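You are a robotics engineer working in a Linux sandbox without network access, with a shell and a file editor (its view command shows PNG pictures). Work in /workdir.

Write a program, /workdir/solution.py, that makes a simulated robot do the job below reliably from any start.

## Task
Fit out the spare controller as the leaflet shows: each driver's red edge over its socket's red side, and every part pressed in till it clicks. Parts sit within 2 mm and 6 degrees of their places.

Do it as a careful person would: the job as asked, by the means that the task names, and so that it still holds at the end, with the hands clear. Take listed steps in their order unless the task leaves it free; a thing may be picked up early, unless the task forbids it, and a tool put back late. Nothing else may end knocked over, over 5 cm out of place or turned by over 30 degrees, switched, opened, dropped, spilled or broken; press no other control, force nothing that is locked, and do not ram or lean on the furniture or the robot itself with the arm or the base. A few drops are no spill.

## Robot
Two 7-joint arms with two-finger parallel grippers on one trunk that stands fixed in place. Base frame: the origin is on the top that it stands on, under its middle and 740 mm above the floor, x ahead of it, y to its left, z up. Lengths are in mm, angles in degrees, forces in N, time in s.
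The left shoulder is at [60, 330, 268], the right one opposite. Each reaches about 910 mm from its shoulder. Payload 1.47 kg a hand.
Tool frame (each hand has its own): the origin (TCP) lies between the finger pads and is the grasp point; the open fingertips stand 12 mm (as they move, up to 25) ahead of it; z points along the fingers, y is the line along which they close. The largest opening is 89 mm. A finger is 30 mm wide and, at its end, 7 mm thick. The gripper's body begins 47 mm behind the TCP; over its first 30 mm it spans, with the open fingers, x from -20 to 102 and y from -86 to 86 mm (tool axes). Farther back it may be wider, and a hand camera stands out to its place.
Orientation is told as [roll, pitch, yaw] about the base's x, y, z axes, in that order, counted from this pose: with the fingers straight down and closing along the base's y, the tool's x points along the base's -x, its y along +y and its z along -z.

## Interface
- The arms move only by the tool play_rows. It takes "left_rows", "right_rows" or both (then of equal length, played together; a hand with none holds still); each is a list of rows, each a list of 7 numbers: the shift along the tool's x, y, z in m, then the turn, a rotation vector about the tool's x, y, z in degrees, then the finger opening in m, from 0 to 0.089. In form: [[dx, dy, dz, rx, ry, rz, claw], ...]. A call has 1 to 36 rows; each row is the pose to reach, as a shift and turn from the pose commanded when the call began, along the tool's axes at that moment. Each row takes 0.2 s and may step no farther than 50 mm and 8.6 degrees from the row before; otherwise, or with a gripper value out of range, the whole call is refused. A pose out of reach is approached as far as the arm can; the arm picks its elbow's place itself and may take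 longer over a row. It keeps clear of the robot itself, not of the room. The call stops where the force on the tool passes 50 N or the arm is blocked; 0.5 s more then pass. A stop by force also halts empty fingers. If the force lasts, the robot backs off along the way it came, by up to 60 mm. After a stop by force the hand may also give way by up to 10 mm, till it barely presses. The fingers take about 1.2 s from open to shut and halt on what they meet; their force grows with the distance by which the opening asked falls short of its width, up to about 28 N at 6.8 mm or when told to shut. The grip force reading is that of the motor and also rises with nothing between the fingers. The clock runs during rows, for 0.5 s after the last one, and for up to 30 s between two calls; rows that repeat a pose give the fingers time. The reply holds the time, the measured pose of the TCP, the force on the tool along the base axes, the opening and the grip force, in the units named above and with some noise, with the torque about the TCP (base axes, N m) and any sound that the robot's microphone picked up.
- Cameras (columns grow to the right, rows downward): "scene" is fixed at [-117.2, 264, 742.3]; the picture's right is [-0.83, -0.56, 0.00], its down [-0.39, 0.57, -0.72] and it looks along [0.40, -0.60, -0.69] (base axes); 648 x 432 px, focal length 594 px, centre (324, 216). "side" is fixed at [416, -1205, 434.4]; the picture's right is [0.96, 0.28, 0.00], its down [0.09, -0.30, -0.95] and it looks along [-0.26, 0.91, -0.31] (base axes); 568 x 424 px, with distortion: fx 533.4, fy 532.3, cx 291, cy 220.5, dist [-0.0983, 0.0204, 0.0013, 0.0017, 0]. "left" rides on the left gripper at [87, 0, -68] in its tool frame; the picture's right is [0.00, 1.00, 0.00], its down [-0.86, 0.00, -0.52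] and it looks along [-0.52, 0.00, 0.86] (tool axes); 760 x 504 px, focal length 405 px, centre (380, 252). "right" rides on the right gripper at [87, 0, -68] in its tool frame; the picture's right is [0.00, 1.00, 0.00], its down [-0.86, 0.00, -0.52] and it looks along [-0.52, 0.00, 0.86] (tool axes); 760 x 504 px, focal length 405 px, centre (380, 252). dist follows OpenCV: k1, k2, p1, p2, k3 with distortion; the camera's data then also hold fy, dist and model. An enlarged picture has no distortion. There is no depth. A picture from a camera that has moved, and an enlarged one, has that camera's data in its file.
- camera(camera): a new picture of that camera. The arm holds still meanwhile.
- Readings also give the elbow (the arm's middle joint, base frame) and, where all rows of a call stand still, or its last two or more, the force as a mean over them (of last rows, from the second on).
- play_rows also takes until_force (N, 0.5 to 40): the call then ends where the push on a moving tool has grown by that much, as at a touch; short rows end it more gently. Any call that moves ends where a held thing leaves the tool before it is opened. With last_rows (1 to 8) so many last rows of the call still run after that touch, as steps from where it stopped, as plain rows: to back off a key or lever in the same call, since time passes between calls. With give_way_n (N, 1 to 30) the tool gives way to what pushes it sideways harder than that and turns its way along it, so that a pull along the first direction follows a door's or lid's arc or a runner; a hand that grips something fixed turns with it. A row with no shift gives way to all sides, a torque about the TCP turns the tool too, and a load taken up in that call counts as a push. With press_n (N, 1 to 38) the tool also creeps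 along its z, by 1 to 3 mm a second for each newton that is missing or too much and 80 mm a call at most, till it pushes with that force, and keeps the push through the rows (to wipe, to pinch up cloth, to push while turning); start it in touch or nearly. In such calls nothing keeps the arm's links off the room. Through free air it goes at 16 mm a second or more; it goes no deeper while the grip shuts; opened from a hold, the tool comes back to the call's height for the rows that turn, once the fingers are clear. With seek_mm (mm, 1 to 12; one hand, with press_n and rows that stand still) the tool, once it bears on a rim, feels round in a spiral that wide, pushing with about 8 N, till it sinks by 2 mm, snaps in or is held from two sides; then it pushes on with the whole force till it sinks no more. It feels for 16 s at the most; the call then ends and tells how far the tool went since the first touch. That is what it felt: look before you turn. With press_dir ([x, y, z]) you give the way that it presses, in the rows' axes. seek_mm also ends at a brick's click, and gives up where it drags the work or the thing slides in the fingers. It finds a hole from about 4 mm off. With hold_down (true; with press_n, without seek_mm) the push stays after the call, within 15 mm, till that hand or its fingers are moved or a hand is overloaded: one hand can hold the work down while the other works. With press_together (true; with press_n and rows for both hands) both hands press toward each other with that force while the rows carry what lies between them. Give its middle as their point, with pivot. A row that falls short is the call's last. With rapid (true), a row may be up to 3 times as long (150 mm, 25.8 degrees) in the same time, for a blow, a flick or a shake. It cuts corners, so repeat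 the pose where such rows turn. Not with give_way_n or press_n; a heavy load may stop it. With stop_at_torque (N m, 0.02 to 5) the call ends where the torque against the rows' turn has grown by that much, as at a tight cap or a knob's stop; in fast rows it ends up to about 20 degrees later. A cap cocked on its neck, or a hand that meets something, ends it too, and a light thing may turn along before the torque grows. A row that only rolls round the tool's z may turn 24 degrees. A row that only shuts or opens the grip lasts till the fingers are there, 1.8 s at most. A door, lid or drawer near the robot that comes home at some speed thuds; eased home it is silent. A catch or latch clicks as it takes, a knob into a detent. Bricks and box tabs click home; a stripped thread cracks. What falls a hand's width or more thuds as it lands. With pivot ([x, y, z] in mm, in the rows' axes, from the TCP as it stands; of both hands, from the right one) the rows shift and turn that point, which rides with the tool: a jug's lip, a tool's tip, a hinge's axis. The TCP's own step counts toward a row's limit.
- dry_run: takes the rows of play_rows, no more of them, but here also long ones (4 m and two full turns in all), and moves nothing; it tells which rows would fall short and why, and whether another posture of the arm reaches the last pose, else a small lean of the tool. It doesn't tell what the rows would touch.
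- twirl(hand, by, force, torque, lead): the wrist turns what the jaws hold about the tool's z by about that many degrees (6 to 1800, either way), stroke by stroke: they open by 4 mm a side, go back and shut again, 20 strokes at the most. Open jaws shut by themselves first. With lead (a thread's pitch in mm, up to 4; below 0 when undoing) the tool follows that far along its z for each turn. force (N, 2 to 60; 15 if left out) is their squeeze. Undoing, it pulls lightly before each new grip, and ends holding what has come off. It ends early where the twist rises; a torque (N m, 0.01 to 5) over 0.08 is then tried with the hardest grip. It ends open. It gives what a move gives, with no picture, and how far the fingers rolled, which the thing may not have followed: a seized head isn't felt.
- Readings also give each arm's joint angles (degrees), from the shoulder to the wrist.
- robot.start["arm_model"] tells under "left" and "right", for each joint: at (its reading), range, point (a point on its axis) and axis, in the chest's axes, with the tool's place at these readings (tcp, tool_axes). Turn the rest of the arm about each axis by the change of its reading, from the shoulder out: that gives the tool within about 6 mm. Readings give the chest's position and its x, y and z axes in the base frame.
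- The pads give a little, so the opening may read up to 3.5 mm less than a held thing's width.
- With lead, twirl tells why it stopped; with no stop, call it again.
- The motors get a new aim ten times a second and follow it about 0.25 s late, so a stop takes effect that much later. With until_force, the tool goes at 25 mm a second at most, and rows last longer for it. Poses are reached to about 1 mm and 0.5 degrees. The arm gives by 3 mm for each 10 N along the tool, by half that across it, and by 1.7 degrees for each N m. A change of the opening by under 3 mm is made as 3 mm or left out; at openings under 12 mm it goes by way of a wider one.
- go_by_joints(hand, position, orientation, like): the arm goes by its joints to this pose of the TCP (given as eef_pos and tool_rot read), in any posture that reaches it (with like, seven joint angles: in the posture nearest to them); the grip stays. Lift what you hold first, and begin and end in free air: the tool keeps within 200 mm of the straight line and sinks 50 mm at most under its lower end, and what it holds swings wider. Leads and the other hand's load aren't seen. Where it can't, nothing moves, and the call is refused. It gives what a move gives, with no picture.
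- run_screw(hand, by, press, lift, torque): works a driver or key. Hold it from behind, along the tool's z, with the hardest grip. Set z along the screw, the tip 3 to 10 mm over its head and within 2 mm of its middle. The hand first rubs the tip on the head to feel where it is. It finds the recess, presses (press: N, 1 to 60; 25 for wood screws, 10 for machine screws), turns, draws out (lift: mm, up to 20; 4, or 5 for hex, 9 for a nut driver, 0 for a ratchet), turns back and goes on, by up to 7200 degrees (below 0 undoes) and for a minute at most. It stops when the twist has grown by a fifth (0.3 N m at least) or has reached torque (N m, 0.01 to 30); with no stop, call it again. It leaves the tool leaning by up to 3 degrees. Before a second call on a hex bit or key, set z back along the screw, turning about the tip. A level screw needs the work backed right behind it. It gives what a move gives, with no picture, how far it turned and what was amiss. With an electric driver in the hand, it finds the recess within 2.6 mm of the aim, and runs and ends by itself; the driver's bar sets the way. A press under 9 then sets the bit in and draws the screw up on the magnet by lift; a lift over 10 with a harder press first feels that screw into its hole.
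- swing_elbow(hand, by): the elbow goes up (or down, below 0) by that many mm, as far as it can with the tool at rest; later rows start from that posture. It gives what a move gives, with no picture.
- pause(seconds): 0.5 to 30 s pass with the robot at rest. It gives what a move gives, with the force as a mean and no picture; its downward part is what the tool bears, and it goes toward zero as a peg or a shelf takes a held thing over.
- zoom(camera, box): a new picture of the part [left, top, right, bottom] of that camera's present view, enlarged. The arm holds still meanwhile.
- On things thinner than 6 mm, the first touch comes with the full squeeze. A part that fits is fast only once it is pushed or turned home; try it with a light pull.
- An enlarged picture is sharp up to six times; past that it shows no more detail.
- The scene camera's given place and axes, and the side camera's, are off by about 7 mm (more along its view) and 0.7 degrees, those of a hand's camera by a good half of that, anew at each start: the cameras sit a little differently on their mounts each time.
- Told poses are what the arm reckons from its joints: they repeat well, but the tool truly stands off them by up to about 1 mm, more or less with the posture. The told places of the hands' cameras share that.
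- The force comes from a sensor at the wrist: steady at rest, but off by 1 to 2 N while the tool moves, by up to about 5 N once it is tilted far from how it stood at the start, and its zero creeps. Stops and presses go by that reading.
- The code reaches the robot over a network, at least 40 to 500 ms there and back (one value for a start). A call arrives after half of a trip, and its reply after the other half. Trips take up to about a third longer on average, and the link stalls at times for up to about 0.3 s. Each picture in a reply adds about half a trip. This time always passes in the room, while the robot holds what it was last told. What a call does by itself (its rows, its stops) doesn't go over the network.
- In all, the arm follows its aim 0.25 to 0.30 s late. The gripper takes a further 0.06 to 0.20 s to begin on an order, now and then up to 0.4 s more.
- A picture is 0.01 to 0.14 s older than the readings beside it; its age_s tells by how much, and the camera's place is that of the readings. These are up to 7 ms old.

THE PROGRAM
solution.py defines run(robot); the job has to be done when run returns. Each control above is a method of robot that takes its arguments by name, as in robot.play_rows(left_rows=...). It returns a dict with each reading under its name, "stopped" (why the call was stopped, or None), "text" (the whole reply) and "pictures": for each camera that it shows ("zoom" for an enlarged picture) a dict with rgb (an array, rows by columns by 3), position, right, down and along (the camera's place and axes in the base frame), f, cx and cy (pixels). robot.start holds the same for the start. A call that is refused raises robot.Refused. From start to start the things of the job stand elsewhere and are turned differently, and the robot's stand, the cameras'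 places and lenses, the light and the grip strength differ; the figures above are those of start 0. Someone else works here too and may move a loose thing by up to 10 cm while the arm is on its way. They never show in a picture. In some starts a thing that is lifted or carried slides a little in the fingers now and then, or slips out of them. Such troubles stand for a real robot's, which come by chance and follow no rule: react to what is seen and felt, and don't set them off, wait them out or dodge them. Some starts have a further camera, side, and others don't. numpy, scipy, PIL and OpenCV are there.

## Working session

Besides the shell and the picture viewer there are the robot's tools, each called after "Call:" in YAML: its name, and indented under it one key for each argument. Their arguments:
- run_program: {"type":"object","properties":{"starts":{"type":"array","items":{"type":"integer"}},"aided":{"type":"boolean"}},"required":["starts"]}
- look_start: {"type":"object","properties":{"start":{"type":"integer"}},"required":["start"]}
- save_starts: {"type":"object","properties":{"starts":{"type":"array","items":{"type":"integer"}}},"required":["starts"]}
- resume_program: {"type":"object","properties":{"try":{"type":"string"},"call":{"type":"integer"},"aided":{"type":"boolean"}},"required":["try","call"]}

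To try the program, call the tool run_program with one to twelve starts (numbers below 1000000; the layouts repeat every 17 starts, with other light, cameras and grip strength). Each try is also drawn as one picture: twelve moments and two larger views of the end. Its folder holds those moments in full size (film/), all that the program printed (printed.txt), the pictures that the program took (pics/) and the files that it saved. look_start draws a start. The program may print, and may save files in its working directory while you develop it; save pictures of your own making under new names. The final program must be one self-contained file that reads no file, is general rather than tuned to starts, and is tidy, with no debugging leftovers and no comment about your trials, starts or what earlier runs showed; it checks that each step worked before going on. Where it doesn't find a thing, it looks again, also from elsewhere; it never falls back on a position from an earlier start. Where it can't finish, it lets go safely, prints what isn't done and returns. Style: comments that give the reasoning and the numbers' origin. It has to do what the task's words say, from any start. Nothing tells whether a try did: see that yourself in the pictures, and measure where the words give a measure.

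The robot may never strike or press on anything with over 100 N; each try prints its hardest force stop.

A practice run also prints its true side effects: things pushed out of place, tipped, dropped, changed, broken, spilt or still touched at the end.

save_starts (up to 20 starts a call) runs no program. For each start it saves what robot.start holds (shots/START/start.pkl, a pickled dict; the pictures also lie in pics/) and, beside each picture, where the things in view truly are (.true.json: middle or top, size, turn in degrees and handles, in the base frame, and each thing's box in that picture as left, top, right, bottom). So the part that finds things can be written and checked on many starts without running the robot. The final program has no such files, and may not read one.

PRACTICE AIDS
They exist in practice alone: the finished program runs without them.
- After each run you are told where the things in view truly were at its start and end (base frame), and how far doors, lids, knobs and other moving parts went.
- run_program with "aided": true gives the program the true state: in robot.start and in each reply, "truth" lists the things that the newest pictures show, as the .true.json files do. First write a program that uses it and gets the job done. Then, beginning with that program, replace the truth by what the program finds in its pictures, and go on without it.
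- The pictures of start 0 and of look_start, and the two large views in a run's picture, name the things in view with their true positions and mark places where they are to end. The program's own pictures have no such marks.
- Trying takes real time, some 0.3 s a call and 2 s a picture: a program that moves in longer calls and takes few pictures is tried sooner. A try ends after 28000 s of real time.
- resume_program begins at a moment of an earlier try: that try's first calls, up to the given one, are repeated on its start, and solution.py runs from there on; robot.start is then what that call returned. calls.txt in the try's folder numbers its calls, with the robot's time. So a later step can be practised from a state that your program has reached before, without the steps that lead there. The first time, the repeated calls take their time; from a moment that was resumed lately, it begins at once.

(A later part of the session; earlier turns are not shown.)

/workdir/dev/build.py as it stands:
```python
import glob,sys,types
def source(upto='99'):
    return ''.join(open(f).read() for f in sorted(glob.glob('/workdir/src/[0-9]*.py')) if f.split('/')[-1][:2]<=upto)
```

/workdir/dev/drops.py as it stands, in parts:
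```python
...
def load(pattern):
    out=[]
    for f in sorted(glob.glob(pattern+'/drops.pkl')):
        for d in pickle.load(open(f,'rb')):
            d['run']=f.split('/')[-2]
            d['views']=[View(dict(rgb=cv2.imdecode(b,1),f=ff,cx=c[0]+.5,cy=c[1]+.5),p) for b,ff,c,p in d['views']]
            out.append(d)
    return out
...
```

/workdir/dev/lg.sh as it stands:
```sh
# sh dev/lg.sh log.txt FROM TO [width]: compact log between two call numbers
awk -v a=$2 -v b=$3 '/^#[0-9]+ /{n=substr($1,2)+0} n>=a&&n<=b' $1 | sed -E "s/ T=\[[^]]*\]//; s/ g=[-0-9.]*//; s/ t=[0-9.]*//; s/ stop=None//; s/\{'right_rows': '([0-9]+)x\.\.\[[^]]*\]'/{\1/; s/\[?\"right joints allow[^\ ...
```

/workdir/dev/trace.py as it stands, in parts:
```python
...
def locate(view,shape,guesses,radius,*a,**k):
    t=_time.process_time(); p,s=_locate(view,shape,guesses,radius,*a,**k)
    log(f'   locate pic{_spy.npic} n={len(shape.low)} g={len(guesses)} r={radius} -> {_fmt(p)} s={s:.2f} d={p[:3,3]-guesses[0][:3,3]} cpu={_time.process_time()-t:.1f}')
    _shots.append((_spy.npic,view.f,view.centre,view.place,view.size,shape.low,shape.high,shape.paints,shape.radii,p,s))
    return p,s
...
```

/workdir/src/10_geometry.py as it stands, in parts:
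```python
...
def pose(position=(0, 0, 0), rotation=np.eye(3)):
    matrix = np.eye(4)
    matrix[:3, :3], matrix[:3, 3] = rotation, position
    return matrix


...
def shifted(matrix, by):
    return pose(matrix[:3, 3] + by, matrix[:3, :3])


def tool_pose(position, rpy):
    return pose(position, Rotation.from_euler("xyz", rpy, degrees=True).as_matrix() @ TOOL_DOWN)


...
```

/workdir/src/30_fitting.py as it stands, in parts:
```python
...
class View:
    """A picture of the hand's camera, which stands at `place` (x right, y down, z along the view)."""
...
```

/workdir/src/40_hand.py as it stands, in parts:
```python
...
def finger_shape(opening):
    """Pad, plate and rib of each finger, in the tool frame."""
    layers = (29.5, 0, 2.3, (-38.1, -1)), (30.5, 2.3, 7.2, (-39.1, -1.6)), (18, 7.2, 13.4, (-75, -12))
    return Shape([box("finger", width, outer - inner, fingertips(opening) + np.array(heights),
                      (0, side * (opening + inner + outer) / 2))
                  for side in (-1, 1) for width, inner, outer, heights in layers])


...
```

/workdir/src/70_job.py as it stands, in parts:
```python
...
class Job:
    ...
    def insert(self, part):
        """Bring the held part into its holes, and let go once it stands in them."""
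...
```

```bash
cd /workdir; python3 dev/sum.py runs/038_start57 | cut -c1-1500; sh dev/lg.sh runs/038_start57/log.txt 18 75 150 | grep -v " dry " | head -120
```

```text
== 038_start57 Not done: blue driver in socket X, blue driver in socket Y, blue driver in socket Z, gold 
|blue X#1 S ![fit it is no longer where it was seen #70] S ![insert it is not seen in the fingers #131] ![insert it is not seen in the fingers #135] ![fit it is not seen in the fingers #135] down ![fit the fingers met something on their way down #150] L(0°,0.95) ![fit the fingers did not close on it #169] L(0°,0.94) FETCH#181 down ![insert it is not seen in the fingers #208] ![insert it is not seen in the fingers #212] ![fit it is not seen in the fingers #212] down ![insert it is not seen in the fingers #232] ![insert it is not seen in the fingers #236] ![fit it is not seen in the fingers #236] down ![fit the fingers met something on their way down #251] L(0°,0.94) ![fit the fingers did not close on it #270] L(1°,0.94) FETCH#282 down ![insert it is not seen in the fingers #309] ![insert it is not seen in the fingers #313] ![fit it is not seen in the fingers #313] down ![insert it is not seen in the fingers #332] ![insert it is not seen in the fingers #336] ![fit it is not seen in the fingers #336] down ![insert it is not seen in the fingers #355] ![insert it is not seen in the fingers #359] ![fit it is not seen in the fingers #359] down ![fit the fingers met something on their way down #374] L(0°,0.79) ![fit the fingers did not close on it #393] L(0°,0.94) FETCH#405 down ![fit the fingers did not close on it #428] L(0°,0.95) ![fit the fingers did not close on it #447] L(0°,0.94) FETCH#459 down ![insert it is not seen in the fingers #486] ![insert it is not seen in the fingers
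#18 {4} p=[384.9, -380.2, 264.9] r=[-0.3, 0.2, 180.0] F=[0.4, -0.2, -0.4] w=88.8 q=[96, -34, -77, 113, 147, -78, -151] 
#19 {1} p=[384.6, -380.0, 264.6] r=[-0.3, 0.1, -180.0] F=[0.3, -0.2, -0.3] w=0.0 q=[96, -34, -77, 113, 147, -78, -151] 
#20 camera right
#21 zoom right
 locate pic21 n=112 r=12 -> [ 286.68 -398.28 31.7 ][ 0.1 0.03 -0.22] s=0.81 d=[ 7.11 1.42 11.7 ] cpu=2.1
<< find_board None 
>> survey
#23 {3} p=[384.6, -380.0, 264.6] r=[-0.3, 0.1, -180.0] F=[0.3, 0.0, -0.4] w=0.0 q=[96, -34, -77, 113, 147, -78, -151] 
#24 {1} p=[384.6, -380.0, 264.6] r=[-0.3, 0.1, -180.0] F=[0.4, -0.1, -0.5] w=0.0 q=[96, -34, -77, 113, 147, -78, -151] 
#25 camera right
#26 zoom right
 locate pic26 n=27 r=10 -> [ 347.18 -202.09 20.24][-0.06 -0.06 -0.95] s=0.94 d=[ 5.72 -5.22 10.24] cpu=1.2
#27 zoom right
 locate pic27 n=27 r=10 -> [ 293.67 -251.11 19.53][-0.03 -0.04 -0.87] s=0.91 d=[ 7.14 -3.59 9.53] cpu=1.2
#28 zoom right
 locate pic28 n=27 r=10 -> [ 398.54 -253.32 20.44][-0.09 -0.08 -0.9 ] s=0.94 d=[ 4.13 -3.42 10.44] cpu=1.1
#29 zoom right
 locate pic29 n=27 r=10 -> [ 294.72 -200.92 19.81][-0.07 -0.02 -0.88] s=0.89 d=[ 7.42 -5.33 9.81] cpu=1.2
#30 zoom right
 locate pic30 n=27 r=10 -> [ 346.22 -252.26 20.08][-0.05 -0.05 -0.95] s=0.89 d=[ 5.52 -3.86 10.08] cpu=1.1
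#31 zoom right
 locate pic31 n=6 r=10 -> [ 370.2 -440.39 8.98][ -0.26 0.05 -30.91] s=0.47 d=[-0.39 -1.19 1.98] cpu=0.2
#32 zoom right
 locate pic32 n=1 r=10 -> [ 368.51 -451.95 12.69][ 0. 0.02 -74.77] s=0.35 d=[ 2.91 -9.41 -0.01] cpu=0.2
#33 zoom right
 locate pic33 n=1 r=10 -> [ 254.97 -601.69 12.69][ 0.04 0.07 -1.75] s=0.34 d=[ 0.92 0.63 -0.01] cpu=0.2
#34 zoom right
 locate pic34 n=1 r=10 -> [ 44.75 -22.72 12.71][ -0.01 0. -41.28] s=0.18 d=[-3.6 12.16 0.01] cpu=0.2
#35 zoom right
 locate pic35 n=1 r=10 -> [ 254.98 -601.69 12.69][ 0.06 0.07 -2.02] s=0.35 d=[-2.66 -2.3 -0.01] cpu=0.2
#36 zoom right
 locate pic36 n=2 r=10 -> [ 207.7 -599.79 12.71][ 0.02 -0.07 -1.72] s=0.72 d=[0.98 1.94 0.01] cpu=0.2
#37 zoom right
 locate pic37 n=2 r=10 -> [ 112.78 -597.07 12.72][-0.04 -0.01 0.91] s=0.65 d=[1.3 1.34 0.02] cpu=0.2
#38 zoom right
 locate pic38 n=2 r=10 -> [ 160.15 -598.96 12.71][ 0.01 -0.06 -1.88] s=0.74 d=[0.4 1.34 0.01] cpu=0.2
#40 {7} p=[350.3, -540.2, 219.6] r=[-0.4, 0.1, 180.0] F=[0.1, 0.1, -0.2] w=0.0 q=[80, -46, -82, 113, 134, -79, -168] 
#41 {1} p=[350.4, -540.1, 219.6] r=[-0.3, 0.1, -180.0] F=[-0.2, 0.0, 0.0] w=0.0 q=[80, -46, -82, 113, 134, -79, -168] 
#42 camera right
#43 zoom right
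 locate pic43 n=6 r=10 -> [ 374.84 -431.05 7.79][ -0.07 0.03 -31.2 ] s=0.37 d=[1.57 1.1 0.79] cpu=0.2
#44 zoom right
 locate pic44 n=1 r=10 -> [ 364.37 -420.39 12.68][ 0.02 0.01 68.11] s=0.36 d=[-5.62 4.91 -0.02] cpu=0.2
#45 zoom right
 locate pic45 n=1 r=10 -> [ 254.92 -597.96 12.7 ][0.02 0.01 4.38] s=0.42 d=[-1.31 0.69 0. ] cpu=0.2
#46 zoom right
 locate pic46 n=1 r=10 -> [ 364.37 -420.43 12.69][ 0.01 -0.01 68.73] s=0.36 d=[-5.26 4.72 -0.01] cpu=0.2
#47 zoom right
 locate pic47 n=1 r=10 -> [ 255.01 -597.95 12.7 ][0.01 0.01 4.74] s=0.42 d=[-3.84 0.2 0. ] cpu=0.2
#48 zoom right
 locate pic48 n=1 r=10 -> [ 103.69 -386.56 12.68][ 0. -0. -85.34] s=0.24 d=[-7.29 0.97 -0.02] cpu=0.2
#50 {11} p=[350.1, -209.3, 221.3] r=[-0.2, 0.1, 180.0] F=[0.6, -0.3, -0.2] w=0.0 q=[119, -22, -80, 120, 157, -66, -131] 
#51 {1} p=[350.1, -209.7, 221.2] r=[-0.3, 0.1, -180.0] F=[0.6, 0.1, -0.2] w=0.0 q=[119, -22, -80, 120, 157, -66, -131] 
#52 camera right
#53 zoom right
 locate pic53 n=1 r=10 -> [ 333.39 -450.57 12.7 ][ 0. 0. 60.46] s=0.19 d=[ 4.3 -3.04 0. ] cpu=0.2
#54 zoom right
 locate pic54 n=1 r=10 -> [ 364.91 -446.46 12.7 ][ 0.03 0.01 58.77] s=0.43 d=[ 4.84 0.7 -0. ] cpu=0.2
#55 zoom right
 locate pic55 n=1 r=10 -> [ 45.38 -21.06 12.72][ -0.02 0. -34.43] s=0.16 d=[-2.37 10.7 0.02] cpu=0.2
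#56 zoom right
 locate pic56 n=1 r=10 -> [ 364.91 -446.45 12.7 ][ 0.03 0. 58.78] s=0.42 d=[ 4.85 0.71 -0. ] cpu=0.2
#58 {8} p=[439.5, -380.1, 289.4] r=[-0.3, 0.0, -180.0] F=[0.3, -0.1, -0.3] w=0.0 q=[114, -37, -89, 96, 143, -85, -151] 
#59 {1} p=[439.6, -380.1, 289.5] r=[-0.3, 0.1, -180.0] F=[0.3, 0.1, -0.2] w=0.0 q=[114, -37, -89, 96, 143, -85, -151] 
#60 camera right
#61 zoom right
 locate pic61 n=6 r=10 -> [ 375.42 -436.4 18.42][ -0.07 0.07 -30.94] s=0.60 d=[ 6.09 2.59 11.42] cpu=0.2
#62 zoom right
 locate pic62 n=1 r=10 -> [ 252.44 -601.56 12.71][-0.08 -0.02 -0.6 ] s=0.43 d=[-1.68 0.32 0.01] cpu=0.2
#63 zoom right
 locate pic63 n=1 r=10 -> [ 514.24 -334.75 12.71][ 0. 0.01 -0.84] s=0.51 d=[-1.1 -0.72 0.01] cpu=0.2
#64 zoom right
 locate pic64 n=1 r=10 -> [ 46.16 -21.21 12.72][ -0. 0. -40.66] s=0.17 d=[-2.63 12.69 0.02] cpu=0.2
#65 zoom right
 locate pic65 n=1 r=10 -> [ 252.35 -601.62 12.71][-0.06 -0. -1.44] s=0.46 d=[-4.43 -1.85 0.01] cpu=0.2
#66 zoom right
 locate pic66 n=1 r=10 -> [ 489.63 -111.51 12.71][-0.01 0.02 63.53] s=0.19 d=[-10.3 12. 0.01] cpu=0.2
<< survey None 
>> handy blue driver in socket X
<< handy True 
>> pick blue driver in socket X [ 287.04 -340.67 31.88][ 0. 0. -0.22]
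#67 {1} p=[439.6, -380.1, 289.4] r=[-0.3, 0.1, -180.0] F=[0.2, 0.3, -0.1] w=23.9 q=[114, -37, -89, 96, 143, -85, -151] 
#69 {10} p=[347.0, -201.2, 74.1] r=[-0.2, -0.2, 179.1] F=[0.3, 0.4, -0.3] w=23.9 q=[146, -28, -108, 132, 141, -46, -114] 
#70 zoom right
 locate pic70 n=27 r=9 -> [ 341.68 -203.59 12.96][ -0.04 0.07 179.15] s=0.50 d=[-5.5 -1.5 2.96] cpu=0.3
<< TROUBLE pick it is no longer where it was seen
<< TROUBLE fit it is no longer where it was seen
>> regain
#71 {1} p=[347.2, -201.7, 74.2] r=[-0.2, -0.1, 179.1] F=[0.2, 0.0, -0.1] w=28.8 q=[146, -28, -108, 132, 141, -45, -114] 
#72 {6} p=[347.4, -201.4, 100.2] r=[-0.2, 0.0, 179.1] F=[-0.2, 0.0, -0.5] w=28.8 q=[141, -27, -102, 130, 144, -49, -117] 
<< regain None 
>> fit blue driver in socket X
>> survey
#74 {9} p=[385.6, -380.6, 265.0] r=[-0.2, -0.2, -179.9] F=[0.3, -0.1, -0.6] w=28.8 q=[96, -34, -77, 112, 147, -78, -151] 
#75 {1} p=[385.7, -380.4, 264.9] r=[-0.2, -0.2, -179.9] F=[0.4, -0.2, -0.4] w=0.0 q=[96, -34, -77, 112, 147, -78, -151] 
```

View /workdir/runs/038_start57/film.png

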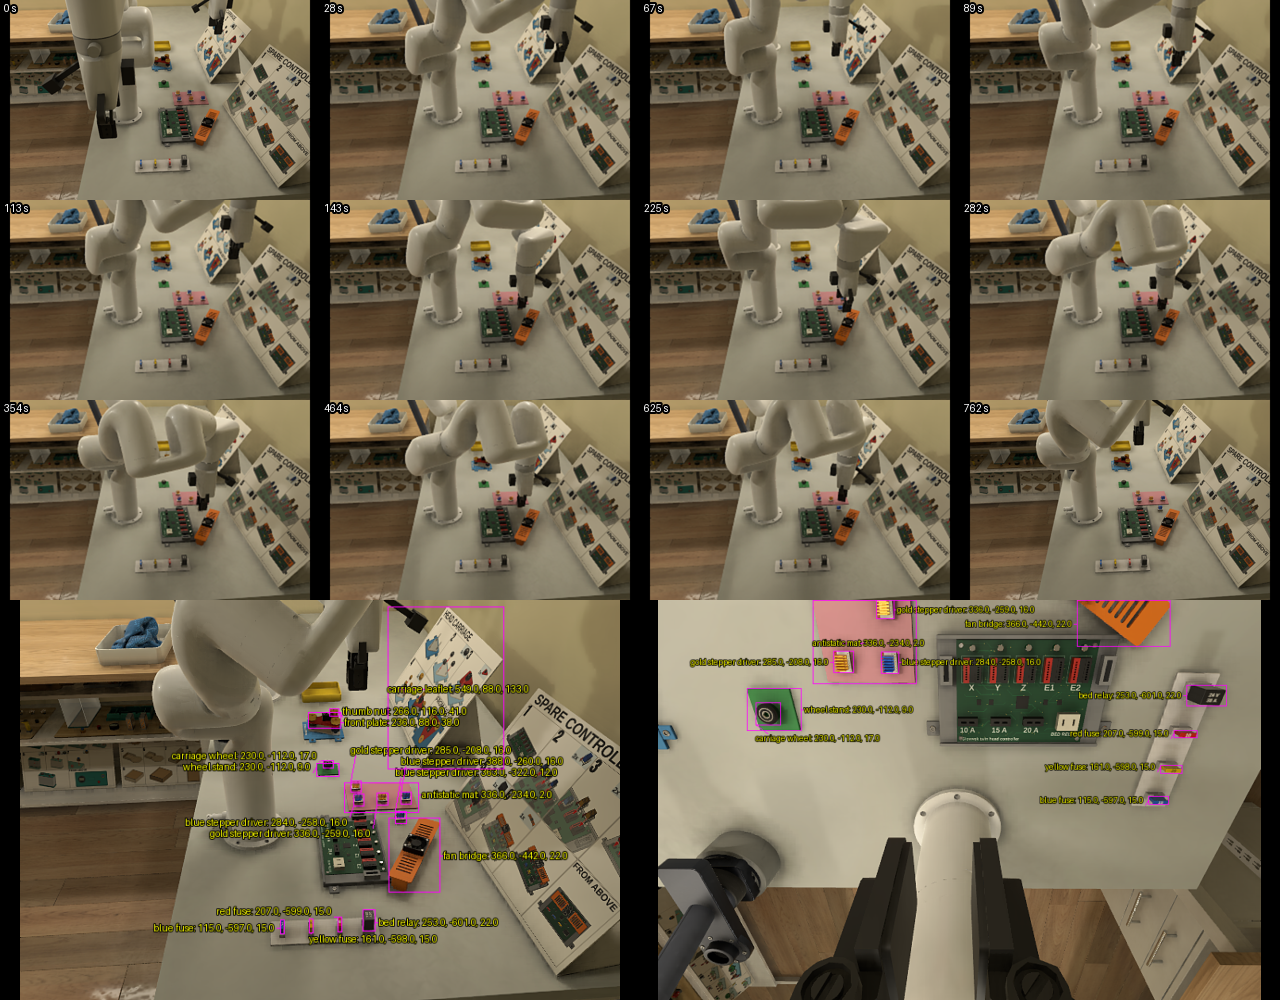

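```bash
cd /workdir && sh dev/lg.sh runs/038_start57/log.txt 0 18 200 | grep -v " dry " | head -40; for f in runs/03[1-8]_*/log.txt; do echo -n "$(dirname $f | cut -d/ -f2) "; grep -B1 "<< calibrate" $f | sed -E 's/.*-> //; s/ cpu.*//; s/<< calibrate//; s/\[[^]]*\]\[[^]]*\] s=/s=/' | tr '\n' ' ' | tr -s ' ' | cut -c1-110| tr -d '\n'; grep -m1 "n=112" $f | sed -E 's/.*-> //; s/ d=.*//' | tr -s ' '; done
```

```text
DROPS {2: 1, 5: 1, 6: 1, 7: 1, 8: 1}
#1 {'left_rows': '16x..[ 103.88 391.32 -110.4 0. 0. 0. 89. ]'} p=[68.1, -730.4, 326.6] r=[0.0, 0.0, -0.1] F=[0.0, 0.1, 0.0] w=88.8 q=[-87, -15, -2, 117, 0, 79, 92] ["left joints allow a turn about the
>> fit blue driver in socket X
>> find_board
#2 {13} p=[260.6, -330.0, 330.8] r=[0.0, 0.0, -0.1] F=[0.0, -0.4, -0.3] w=88.8 q=[-70, -74, 29, 138, 30, 111, 130] 
#3 JOINTS p=[259.6, -329.6, 330.3] r=[0.2, 0.0, 180.0] F=[0.7, 0.1, -0.5] w=88.8 q=[68, -38, -36, 126, 159, -87, -141] []
#4 {1} p=[259.6, -329.6, 330.3] r=[0.2, 0.0, 180.0] F=[0.4, -0.1, -0.3] w=88.8 q=[68, -38, -36, 126, 159, -87, -141] 
#6 {6} p=[385.6, -380.2, 264.4] r=[-0.3, 0.0, -180.0] F=[0.0, 0.0, -0.3] w=88.8 q=[96, -33, -77, 112, 148, -78, -152] 
>> calibrate
#7 camera right
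 locate pic7 n=6 r=10 -> [ 392.73 -376.2 272.9 ][-179.71 0.03 -0.01] s=0.39 d=[-0.1 4.07 -3.49] cpu=0.4
<< calibrate False [ 86.7 -0.65 -67.2 ][-24.33 -24.38 87.48]
#9 {7} p=[350.1, -540.0, 218.6] r=[-0.3, 0.1, 180.0] F=[0.3, -0.1, 0.3] w=88.8 q=[79, -45, -83, 113, 135, -78, -169] 
>> calibrate
#10 camera right
 locate pic10 n=6 r=10 -> [ 357.22 -536.03 227.13][-179.71 0.03 -0.16] s=0.39 d=[-0.09 4.04 -3.47] cpu=0.4
<< calibrate False [ 86.7 -0.65 -67.2 ][-24.33 -24.38 87.48]
#12 {11} p=[350.5, -209.9, 220.5] r=[-0.2, 0.1, 180.0] F=[0.4, -0.2, -0.3] w=88.8 q=[119, -22, -80, 120, 156, -66, -130] 
>> calibrate
#13 camera right
 locate pic13 n=6 r=10 -> [ 357.58 -205.87 229. ][-179.81 0.04 -0.17] s=0.39 d=[-0.12 4.07 -3.5 ] cpu=0.4
<< calibrate False [ 86.7 -0.65 -67.2 ][-24.33 -24.38 87.48]
#15 {8} p=[440.0, -380.4, 289.3] r=[-0.3, 0.1, -180.0] F=[0.2, -0.2, -0.7] w=88.8 q=[114, -37, -89, 96, 143, -85, -152] 
>> calibrate
#16 camera right
 locate pic16 n=6 r=10 -> [ 447.1 -376.39 297.85][-179.71 0.05 -0.16] s=0.38 d=[-0.11 4.07 -3.45] cpu=0.4
<< calibrate False [ 86.7 -0.65 -67.2 ][-24.33 -24.38 87.48]
#18 {4} p=[384.9, -380.2, 264.9] r=[-0.3, 0.2, 180.0] F=[0.4, -0.2, -0.4] w=88.8 q=[96, -34, -77, 113, 147, -78, -151] 
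031_start19 s=0.70 d=[ -3.28 -0.45 -11.11] True [ 82.17 -0.23 -66.73][-24.24 -24.3 87.43] [ 275.32 -405.31 20.46][-0.01 0.36 0.03] s=0.71
031_start21 s=0.74 d=[-10.54 -4.1 -11.6 ] True [ 90.45 -4.06 -66.58][-24.41 -24.45 87.62] [ 276.7 -405.15 20.01][-0.01 0.07 0. ] s=0.81
031_start22 s=0.69 d=[-5.35 1.14 -9.25] True [ 84.6 1.21 -64.74][-24.28 -24.55 87.51] [ 276.85 -406.49 20.15][-0.27 0.03 0.16] s=0.85
031_start23 s=0.71 d=[-14.12 0.84 -14.01] True [ 92.88 1.06 -69.62][-24.21 -24.56 87.54] [ 277.3 -406.26 19.62][-0.2 -0.1 0.27] s=0.82
031_start24 s=0.73 d=[ -6.59 -0.58 -12.86] True [ 86.13 -1.1 -68.01][-24.28 -24.53 87.24] [ 274.93 -303.69 20.5 ][ 0.25 0.35 -0.34] s=0.79
031_start25 s=0.75 d=[ -6.1 -1.35 -14.08] True [ 85.48 -0.84 -69.28][-24.43 -24.46 87.71] [ 275.84 -405.34 20.3 ][-0.01 0.12 0.02] s=0.84
031_start26 s=0.67 d=[ -8.92 5.94 -20.75] True [ 88.95 5.42 -75.91][-24.35 -24.5 87.38] [ 277.35 -405.69 19.44][-0.08 -0.2 0.03] s=0.81
031_start27 s=0.68 d=[ -6.93 -3.65 -19.23] True [ 86.57 -4.04 -74.55][-24.41 -24.36 87.42] [ 276.27 -404.74 19.81][ 0.04 0.14 -0.02] s=0.67
032_start28 s=0.79 d=[-5.28 4.53 -2.58] True [ 84.28 5.08 -57.86][-24.4 -24.38 87.8 ] [ 275.18 -405.29 20.59][0.06 0.32 0.06] s=0.81
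032_start30 s=0.72 d=[-5.46 1.03 -9.78] True [ 85.09 0.94 -64.88][-24.53 -24.32 87.69] [ 277.49 -404.99 19.39][-0.01 -0.14 0.05] s=0.78
032_start31 s=0.70 d=[ -7.82 1.05 -11.59] True [ 86.68 0.93 -67.12][-24.33 -24.45 87.31] [ 274.95 -305.04 20.84][-0.04 0.43 -0.31] s=0.77
032_start32 s=0.75 d=[-3.51 0.43 -6.34] True [ 82.68 0.52 -61.54][-24.52 -24.36 87.76] [ 277.18 -405.99 20.35][-0.13 -0.07 0.16] s=0.84
032_start34 s=0.73 d=[ -5.77 1.82 -10.12] True [ 85.24 2.37 -65.12][-24.6 -24.2 87.73] [ 276.3 -304.98 20.46][ 0.04 0.1 -0.08] s=0.81
032_start42 s=0.67 d=[-11.34 -2.6 -21.72] True [ 90.5 -1.92 -76.28][-24.54 -24.46 87.76] [ 277.07 -405.48 19.88][-0.04 -0.08 0.02] s=0.83
033_start31 034_start32 [ 276.44 -405.12 20.4 ][ 0.04 -0.03 0.11] s=0.87
035_start30 [ 276.1 -404.92 20.02][0.01 0.07 0.03] s=0.81
036_start35 s=0.70 d=[-4.2 1.38 -9.21] True [ 83.38 1.97 -64.71][-24.26 -24.47 87.59] [ 275.84 -406.37 20.58][-0.28 0.21 0.28] s=0.83
036_start36 s=0.73 d=[-0.22 1.17 -4.67] True [ 79.57 1.13 -60.19][-24.52 -24.22 87.9 ] [ 276.11 -403.74 20.41][ 0.27 0.2 -0.11] s=0.82
036_start37 s=0.73 d=[ -8.74 -2.27 -14.14] True [ 88.64 -1.85 -69.61][-24.35 -24.48 87.69] [ 277.09 -406.56 20.15][-0.31 -0.07 0.34] s=0.67
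036_start38 s=0.78 d=[-1.91 -2.55 -2.95] True [ 81.24 -2.22 -58.33][-24.39 -24.48 87.47] [ 275.74 -404.39 20.58][0.06 0.08 0.03] s=0.83
036_start39 s=0.71 d=[-3.38 3.36 -7.82] True [ 81.83 2.91 -62.76][-24.47 -24.39 87.67] [ 277.37 -403.86 19.9 ][ 0.2 -0.06 -0.12] s=0.82
036_start40 s=0.72 d=[ -8.41 -0.52 -16.45] True [ 87.77 -0.75 -71.42][-24.35 -24.33 87.5 ] [ 274.88 -404.23 19.97][ 0.11 0.26 -0.15] s=0.81
036_start41 s=0.78 d=[-4.97 0.09 -6.29] True [ 84.13 -0.3 -61.91][-24.43 -24.34 87.67] [ 278.18 -303.31 19.72][ 0.25 -0.2 0.08] s=0.85
036_start43 s=0.72 d=[-0.83 -3.83 -8.43] True [ 80.36 -3.44 -63.9 ][-24.45 -24.28 87.76] [ 277.09 -405.21 20.22][0.03 0.07 0.09] s=0.73
037_start44 s=0.69 d=[ -7.86 -0.17 -16.94] True [ 87.26 -0.81 -72.09][-24.56 -24.27 87.75] [ 277.22 -404.18 19.61][ 0.18 -0.14 -0.2 ] s=0.67
037_start45 s=0.73 d=[-4.36 -1.23 -9.43] True [ 83.99 -0.98 -64.64][-24.37 -24.55 87.44] [ 275.97 -404.52 20.56][ 0.1 0.14 -0.13] s=0.83
037_start46 s=0.72 d=[ -7.54 3.16 -13.56] True [ 87.28 3.06 -68.68][-24.51 -24.25 88.08] [ 276.42 -405.99 20.02][-0.13 0.04 0.26] s=0.86
037_start47 s=0.73 d=[-11.16 -1.5 -13.9 ] True [ 90.78 -1.56 -69.18][-24.49 -24.27 87.72] [ 276.28 -404.88 19.7 ][0.05 0.12 0.03] s=0.78
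037_start48 s=0.71 d=[ -2.86 -0.7 -13.93] True [ 82.48 -0.27 -69.4 ][-24.44 -24.33 87.72] [ 276.49 -305.82 20.24][-0.01 0.01 0.05] s=0.83
037_start49 s=0.71 d=[ -3.57 0.56 -11.18] True [ 83.12 1.16 -66.61][-24.35 -24.34 87.58] [ 274.9 -404.82 20.64][ 0.16 0.5 -0.14] s=0.74
037_start50 s=0.75 d=[ -8.03 -2.6 -14.35] True [ 87.16 -2.88 -69.29][-24.34 -24.53 87.51] [ 277.06 -305. 20.04][ 0.02 -0.14 -0.11] s=0.89
037_start51 s=0.71 d=[ -8.59 -0.68 -12.4 ] True [ 87.99 -1.07 -67.72][-24.6 -24.4 87.6] [ 277.84 -303.98 19.56][ 0.13 -0.28 0.03] s=0.89
037_start52 s=0.67 d=[ -9.17 0.81 -20.61] True [ 88.12 0.43 -75.93][-24.55 -24.28 87.69] [ 276.23 -405.27 19.98][ 0.02 0.11 -0.02] s=0.79
037_start53 s=0.74 d=[-10.41 -1.01 -13.6 ] True [ 90.04 -1.59 -68.64][-24.5 -24.2 87.61] [ 276.45 -404.07 19.83][ 0.19 0.06 -0.07] s=0.80
037_start54 s=0.75 d=[ 1.43 -2.19 -9.89] True [ 79.08 -2.25 -64.84][-24.53 -24.4 87.66] [ 275.87 -404.25 20.17][ 0.09 0.1 -0.12] s=0.65
037_start55 s=0.71 d=[ -4.78 -1.03 -15.84] True [ 84.03 -0.65 -71.27][-24.3 -24.49 87.55] [ 277.04 -405.95 20. ][-0.22 -0.06 0.14] s=0.82
038_start56 s=0.73 d=[ -2.92 -3.22 -11.01] True [ 82.41 -3.63 -66.29][-24.51 -24.35 87.82] [ 276.41 -406.15 20.08][-0.22 0.08 0.27] s=0.85
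038_start57 s=0.39 d=[-0.1 4.07 -3.49] False [ 86.7 -0.65 -67.2 ][-24.33 -24.38 87.48] -- s=0.39 d=[-0.09 4.04 -3.47] Fals[ 286.68 -398.28 31.7 ][ 0.1 0.03 -0.22] s=0.81
038_start58 s=0.78 d=[-7.16 4.73 -6.9 ] True [ 86.52 5.24 -61.99][-24.26 -24.5 87.49] [ 277.37 -305.13 19.72][-0.03 -0.26 0.09] s=0.86
038_start65 s=0.69 d=[ -6.15 0.76 -20.05] True [ 85.66 1.4 -75.02][-24.29 -24.47 87.44] [ 276.58 -305.34 20.07][-0.05 -0.01 -0.05] s=0.88
```

```bash
cd /workdir && ls runs/038_start57/pics | head -8; cat dev/show.py | head -40; cat runs/038_start57/pics/$(ls runs/038_start57/pics | grep json | head -1) | head -c 900
```

```text
000_left.json
000_left.png
000_right.json
000_right.png
000_scene.json
000_scene.png
000_side.json
000_side.png
"""python3 dev/show.py RUN cols scale pic [pic...] : pictures with the logged fits drawn in (pic<0: bare)"""
import sys,pickle,glob; sys.path.insert(0,'/workdir/dev')
from build import source
exec(source())
np.set_printoptions(precision=2,suppress=True,linewidth=170)
def fits(run):
    out={}
    for n,f,c,place,size,lo,hi,pa,ra,p,s in pickle.load(open(run+'/fits.pkl','rb')):
        out.setdefault(n,[]).append((f,c,place,list(zip(lo,hi,pa,ra)),p,s))
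    return out
def picture(run,n):
    calls=[int(l.split()[0][1:]) for l in open(run+'/log.txt') if l.startswith('#') and l.split()[1] in ('zoom','camera')]
    files=sorted((f for f in glob.glob(run+'/pics/*.png') if not f.split('/')[-1].startswith('000')),key=lambda f:int(f.split('/')[-1].split('_')[0]))
    return cv2.imread(files[calls.index(n)])
def view_of(run,n,F):
    f,c,place=F[n][0][:3]; return View(dict(rgb=picture(run,n)[...,::-1],f=f,cx=c[0]+.5,cy=c[1]+.5),place)
def draw(view,shape,place,around=(),img=None):
    im=view.rgb[...,::-1].copy() if img is None else img
    e=Edges(view,shape,place,around)
    if not len(e.index): return im
    o,w=e.match(view,0.3); t=e.normals[:,::-1]*[1,-1]*e.reach[:,None]*0.6
    for p,d,ww in zip(e.pixels,t,w):
        cv2.line(im,tuple(np.round((p-d)*16).astype(int)),tuple(np.round((p+d)*16).astype(int)),(0,255,0) if ww>0.2 else (255,0,255),1,cv2.LINE_AA,4)
    return im
def sheet(ims,out,cols=2,sc=1):
    ims=[cv2.resize(i,(int(760*sc),int(504*sc)),interpolation=cv2.INTER_AREA) for i in ims]
    while len(ims)%cols: ims.append(ims[0]*0)
    cv2.imwrite(out,np.vstack([np.hstack(ims[i:i+cols]) for i in range(0,len(ims),cols)]))
if __name__=='__main__':
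    run=sys.argv[1]; F=fits(run); ims=[]
    for n in map(int,sys.argv[4:]):
        im=picture(run,abs(n))
        if n in F:
            v=view_of(run,n,F)
            for f,c,place,b,p,s in F[n][:1]: im=draw(v,Shape(b),p,img=im)
        cv2.putText(im,str(abs(n)),(5,22),0,.8,(0,255,255),2); ims.append(im)
    sheet(ims,'/tmp/s.png',int(sys.argv[2]),float(sys.argv[3]))
{"position": [366.8, -91.9, 337.2], "right": [0.0006, 1.0, -0.0001], "down": [0.8563, -0.0005, 0.5164], "along": [0.5164, -0.0004, -0.8563], "f": 405.2, "cx": 380.0, "cy": 252.0, "age_s": 0.042}
```

```bash
cd /workdir && python3 dev/show.py runs/038_start57 1 1.5 7 && ls shots | head -30
```

```text
0
1
10
11
12
13
14
15
16
2
3
4
5
6
7
8
9
```

View /tmp/s.png

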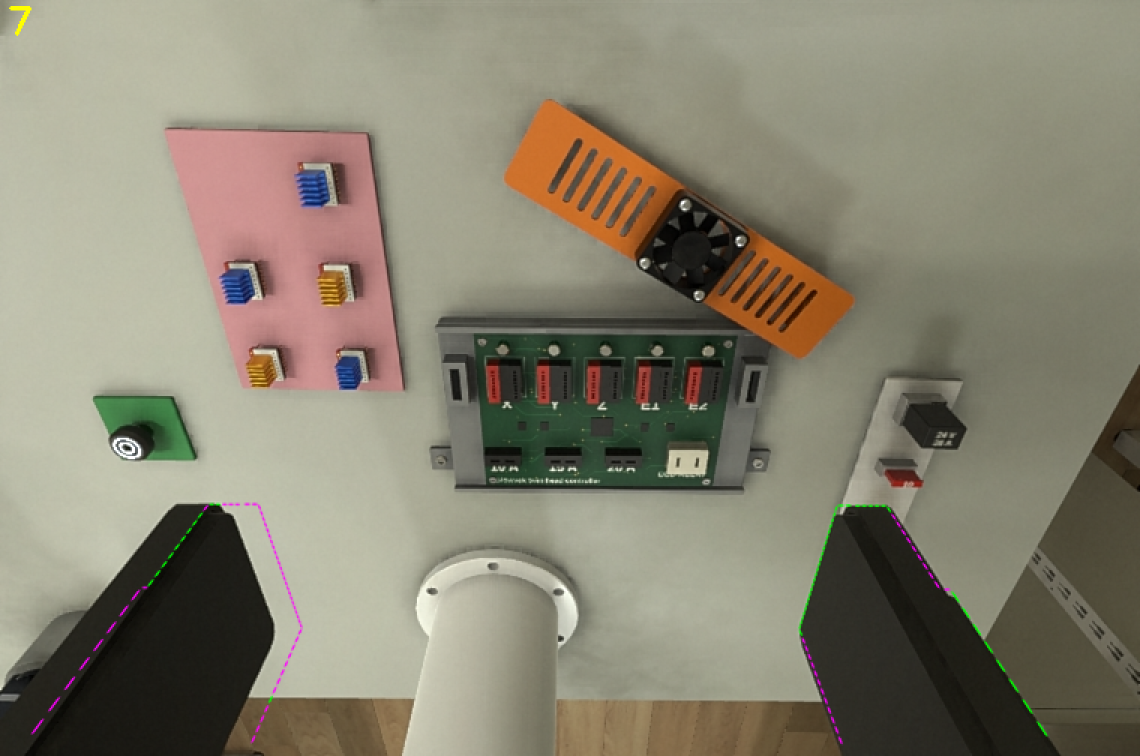

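Call:
save_starts:
  starts: [57,100,101,102,103,104,105,106,107,108,109,110,111,112,113,114,115,116,117,118]

```text
shots/57: start.pkl, pics/000_scene.true.json, pics/000_right.true.json, pics/000_left.true.json, pics/000_side.true.json
shots/100: start.pkl, pics/000_scene.true.json, pics/000_right.true.json, pics/000_left.true.json, pics/000_side.true.json
shots/101: start.pkl, pics/000_scene.true.json, pics/000_right.true.json, pics/000_left.true.json, pics/000_side.true.json
shots/102: start.pkl, pics/000_scene.true.json, pics/000_right.true.json, pics/000_left.true.json, pics/000_side.true.json
shots/103: start.pkl, pics/000_scene.true.json, pics/000_right.true.json, pics/000_left.true.json, pics/000_side.true.json
shots/104: start.pkl, pics/000_scene.true.json, pics/000_right.true.json, pics/000_left.true.json, pics/000_side.true.json
shots/105: start.pkl, pics/000_scene.true.json, pics/000_right.true.json, pics/000_left.true.json, pics/000_side.true.json
shots/106: start.pkl, pics/000_scene.true.json, pics/000_right.true.json, pics/000_left.true.json, pics/000_side.true.json
shots/107: start.pkl, pics/000_scene.true.json, pics/000_right.true.json, pics/000_left.true.json, pics/000_side.true.json
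shots/108: start.pkl, pics/000_scene.true.json, pics/000_right.true.json, pics/000_left.true.json, pics/000_side.true.json
shots/109: start.pkl, pics/000_scene.true.json, pics/000_right.true.json, pics/000_left.true.json, pics/000_side.true.json
shots/110: start.pkl, pics/000_scene.true.json, pics/000_right.true.json, pics/000_left.true.json, pics/000_side.true.json
shots/111: start.pkl, pics/000_scene.true.json, pics/000_right.true.json, pics/000_left.true.json, pics/000_side.true.json
shots/112: start.pkl, pics/000_scene.true.json, pics/000_right.true.json, pics/000_left.true.json, pics/000_side.true.json
shots/113: start.pkl, pics/000_scene.true.json, pics/000_right.true.json, pics/000_left.true.json, pics/000_side.true.json
shots/114: start.pkl, pics/000_scene.true.json, pics/000_right.true.json, pics/000_left.true.json, pics/000_side.true.json
shots/115: start.pkl, pics/000_scene.true.json, pics/000_right.true.json, pics/000_left.true.json, pics/000_side.true.json
shots/116: start.pkl, pics/000_scene.true.json, pics/000_right.true.json, pics/000_left.true.json, pics/000_side.true.json
shots/117: start.pkl, pics/000_scene.true.json, pics/000_right.true.json, pics/000_left.true.json, pics/000_side.true.json
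shots/118: start.pkl, pics/000_scene.true.json, pics/000_right.true.json, pics/000_left.true.json, pics/000_side.true.json
```

Call:
save_starts:
  starts: [119,120,121,122,123,124,125,126,127,128,129,130,131,132,133,134,135,136,137,138]

```text
shots/119: start.pkl, pics/000_scene.true.json, pics/000_right.true.json, pics/000_left.true.json, pics/000_side.true.json
shots/120: start.pkl, pics/000_scene.true.json, pics/000_right.true.json, pics/000_left.true.json, pics/000_side.true.json
shots/121: start.pkl, pics/000_scene.true.json, pics/000_right.true.json, pics/000_left.true.json, pics/000_side.true.json
shots/122: start.pkl, pics/000_scene.true.json, pics/000_right.true.json, pics/000_left.true.json, pics/000_side.true.json
shots/123: start.pkl, pics/000_scene.true.json, pics/000_right.true.json, pics/000_left.true.json, pics/000_side.true.json
shots/124: start.pkl, pics/000_scene.true.json, pics/000_right.true.json, pics/000_left.true.json, pics/000_side.true.json
shots/125: start.pkl, pics/000_scene.true.json, pics/000_right.true.json, pics/000_left.true.json, pics/000_side.true.json
shots/126: start.pkl, pics/000_scene.true.json, pics/000_right.true.json, pics/000_left.true.json, pics/000_side.true.json
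shots/127: start.pkl, pics/000_scene.true.json, pics/000_right.true.json, pics/000_left.true.json, pics/000_side.true.json
shots/128: start.pkl, pics/000_scene.true.json, pics/000_right.true.json, pics/000_left.true.json, pics/000_side.true.json
shots/129: start.pkl, pics/000_scene.true.json, pics/000_right.true.json, pics/000_left.true.json, pics/000_side.true.json
shots/130: start.pkl, pics/000_scene.true.json, pics/000_right.true.json, pics/000_left.true.json, pics/000_side.true.json
shots/131: start.pkl, pics/000_scene.true.json, pics/000_right.true.json, pics/000_left.true.json, pics/000_side.true.json
shots/132: start.pkl, pics/000_scene.true.json, pics/000_right.true.json, pics/000_left.true.json, pics/000_side.true.json
shots/133: start.pkl, pics/000_scene.true.json, pics/000_right.true.json, pics/000_left.true.json, pics/000_side.true.json
shots/134: start.pkl, pics/000_scene.true.json, pics/000_right.true.json, pics/000_left.true.json, pics/000_side.true.json
shots/135: start.pkl, pics/000_scene.true.json, pics/000_right.true.json, pics/000_left.true.json, pics/000_side.true.json
shots/136: start.pkl, pics/000_scene.true.json, pics/000_right.true.json, pics/000_left.true.json, pics/000_side.true.json
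shots/137: start.pkl, pics/000_scene.true.json, pics/000_right.true.json, pics/000_left.true.json, pics/000_side.true.json
shots/138: start.pkl, pics/000_scene.true.json, pics/000_right.true.json, pics/000_left.true.json, pics/000_side.true.json
```

Call:
save_starts:
  starts: [139,140,141,142,143,144,145,146,147,148,149,150,151,152,153,154,155,156,157,158]

```text
shots/139: start.pkl, pics/000_scene.true.json, pics/000_right.true.json, pics/000_left.true.json, pics/000_side.true.json
shots/140: start.pkl, pics/000_scene.true.json, pics/000_right.true.json, pics/000_left.true.json, pics/000_side.true.json
shots/141: start.pkl, pics/000_scene.true.json, pics/000_right.true.json, pics/000_left.true.json, pics/000_side.true.json
shots/142: start.pkl, pics/000_scene.true.json, pics/000_right.true.json, pics/000_left.true.json, pics/000_side.true.json
shots/143: start.pkl, pics/000_scene.true.json, pics/000_right.true.json, pics/000_left.true.json, pics/000_side.true.json
shots/144: start.pkl, pics/000_scene.true.json, pics/000_right.true.json, pics/000_left.true.json, pics/000_side.true.json
shots/145: start.pkl, pics/000_scene.true.json, pics/000_right.true.json, pics/000_left.true.json, pics/000_side.true.json
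shots/146: start.pkl, pics/000_scene.true.json, pics/000_right.true.json, pics/000_left.true.json, pics/000_side.true.json
shots/147: start.pkl, pics/000_scene.true.json, pics/000_right.true.json, pics/000_left.true.json, pics/000_side.true.json
shots/148: start.pkl, pics/000_scene.true.json, pics/000_right.true.json, pics/000_left.true.json, pics/000_side.true.json
shots/149: start.pkl, pics/000_scene.true.json, pics/000_right.true.json, pics/000_left.true.json, pics/000_side.true.json
shots/150: start.pkl, pics/000_scene.true.json, pics/000_right.true.json, pics/000_left.true.json, pics/000_side.true.json
shots/151: start.pkl, pics/000_scene.true.json, pics/000_right.true.json, pics/000_left.true.json, pics/000_side.true.json
shots/152: start.pkl, pics/000_scene.true.json, pics/000_right.true.json, pics/000_left.true.json, pics/000_side.true.json
shots/153: start.pkl, pics/000_scene.true.json, pics/000_right.true.json, pics/000_left.true.json, pics/000_side.true.json
shots/154: start.pkl, pics/000_scene.true.json, pics/000_right.true.json, pics/000_left.true.json, pics/000_side.true.json
shots/155: start.pkl, pics/000_scene.true.json, pics/000_right.true.json, pics/000_left.true.json, pics/000_side.true.json
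shots/156: start.pkl, pics/000_scene.true.json, pics/000_right.true.json, pics/000_left.true.json, pics/000_side.true.json
shots/157: start.pkl, pics/000_scene.true.json, pics/000_right.true.json, pics/000_left.true.json, pics/000_side.true.json
shots/158: start.pkl, pics/000_scene.true.json, pics/000_right.true.json, pics/000_left.true.json, pics/000_side.true.json
```

```bash
cd /workdir; cat > dev/calib.py <<'EOF'
"""calibration on the saved start pictures, both hands"""
import sys,pickle,glob,time; sys.path.insert(0,'/workdir/dev')
from build import source
exec(source())
np.set_printoptions(precision=1,suppress=True,linewidth=170)
R=int(sys.argv[1]); rad=float(sys.argv[2])
out=[]
for n in [57]+list(range(100,159))+list(range(17)):
  S=pickle.load(open(f'/workdir/shots/{n}/start.pkl','rb'))
  for side in ('right','left'):
    told=S['pictures'][side]; axes=Rotation.from_matrix(np.array([told["right"], told["down"], told["along"]]).T).as_matrix()
    view=View(told,pose(told['position'],axes)); place=tool_pose(S[side+'_eef_pos'],S[side+'_tool_rot']); shape=finger_shape(S[side+'_width'])
    t=time.time()
    guesses=[shifted(place,view.place[:3,2]*d) for d in range(-R,R+1)]
    seen,score=locate(view,shape,guesses,rad,[4,4,4,.2,.2,.2],view.place[:3,:3])
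    off=(seen[:3,3]-place[:3,3])@view.place[:3,:3]
    out.append([n,side=='left',*off,score,told['f'],time.time()-t])
out=np.array(out)
for s in (0,1):
    o=out[out[:,1]==s]; print('left' if s else 'right','sd',o[:,2:5].std(0),'mean',o[:,2:5].mean(0),'max',np.abs(o[:,2:5]).max(0),'f',o[:,6].min(),o[:,6].max(),'t',o[:,7].mean())
    print(np.sort(o[:,5])[:8].round(2).tolist())
    for r in o[(o[:,5]<0.6)|(np.abs(o[:,4])>13)]: print('  ',r[:5],round(r[5],2),r[6])
EOF
OMP_NUM_THREADS=1 python3 dev/calib.py 35 14
```

```text
right sd [2.5 1.9 4.6] mean [ 0.7  0.2 -2.4] max [ 7.7  5.3 19.3] f 405.2 405.2 t 1.0114691412294066
[0.29, 0.3, 0.31, 0.31, 0.33, 0.33, 0.34, 0.34]
   [ 57.    0.   -6.   -2.8 -15.6] 0.81 405.2
   [100.    0.   -2.5   0.4   5.8] 0.29 405.2
   [112.    0.    1.2   5.3  -3.7] 0.43 405.2
   [113.    0.   -4.7  -1.7  -1.1] 0.3 405.2
   [118.    0.   -1.1   0.4  -1.3] 0.38 405.2
   [119.    0.    5.1   0.6   1.2] 0.38 405.2
   [120.    0.    0.7   1.2  -0.3] 0.37 405.2
   [122.    0.   -0.6   1.6  -0.9] 0.39 405.2
   [128.    0.    1.5   3.    2.6] 0.35 405.2
   [129.    0.   -2.1   1.5  -0.5] 0.35 405.2
   [130.    0.    3.8  -2.9   0. ] 0.57 405.2
   [133.    0.    7.7  -2.9 -19.3] 0.33 405.2
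   [134.    0.   -1.2   1.4  -1.8] 0.36 405.2
   [137.    0.    1.3  -1.4  -2.6] 0.31 405.2
   [140.    0.    3.1  -1.4  -0.2] 0.53 405.2
   [141.    0.    1.3   0.5  -6.8] 0.4 405.2
   [144.    0.    5.3  -0.3 -10.6] 0.33 405.2
   [148.    0.   -1.8   0.3   0.8] 0.4 405.2
   [149.    0.    2.2   1.3   1.4] 0.34 405.2
   [155.    0.    0.1   3.    2.6] 0.36 405.2
   [156.    0.    1.1  -0.8  -0.2] 0.34 405.2
   [ 3.   0.  -0.6  0.9 -3.6] 0.37 405.2
   [ 5.   0.   0.3  2.5 -4.6] 0.42 405.2
   [6.  0.  4.7 1.9 2.9] 0.36 405.2
   [13.   0.   0.1 -1.2  2.3] 0.31 405.2
   [16.   0.  -1.6  2.6 -1.1] 0.42 405.2
left sd [2.5 2.2 4.7] mean [ 0.5 -0.1 -0.8] max [ 6.7  6.2 13.6] f 405.2 405.2 t 1.0238641546918201
[0.31, 0.33, 0.34, 0.34, 0.36, 0.36, 0.4, 0.42]
   [107.    1.    0.2   0.5  13.6] 0.7 405.2
   [112.    1.   -2.6  -0.3   3.7] 0.4 405.2
   [121.    1.   -0.2  -1.7  -1.1] 0.44 405.2
   [124.    1.    1.9   3.8  -3.8] 0.36 405.2
   [130.    1.   -2.8  -0.3  -3.8] 0.42 405.2
   [131.    1.   -0.9   1.9  -3.8] 0.34 405.2
   [151.    1.    0.4  -2.6  -1.7] 0.57 405.2
   [152.    1.    1.3  -1.7   0.9] 0.33 405.2
   [154.    1.    1.5   1.9  -6.3] 0.36 405.2
   [ 3.   1.  -0.8  1.2 -0.3] 0.52 405.2
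   [ 4.   1.  -0.4 -1.2 -6. ] 0.34 405.2
   [13.   1.  -2.9 -3.8 -4.3] 0.31 405.2
```

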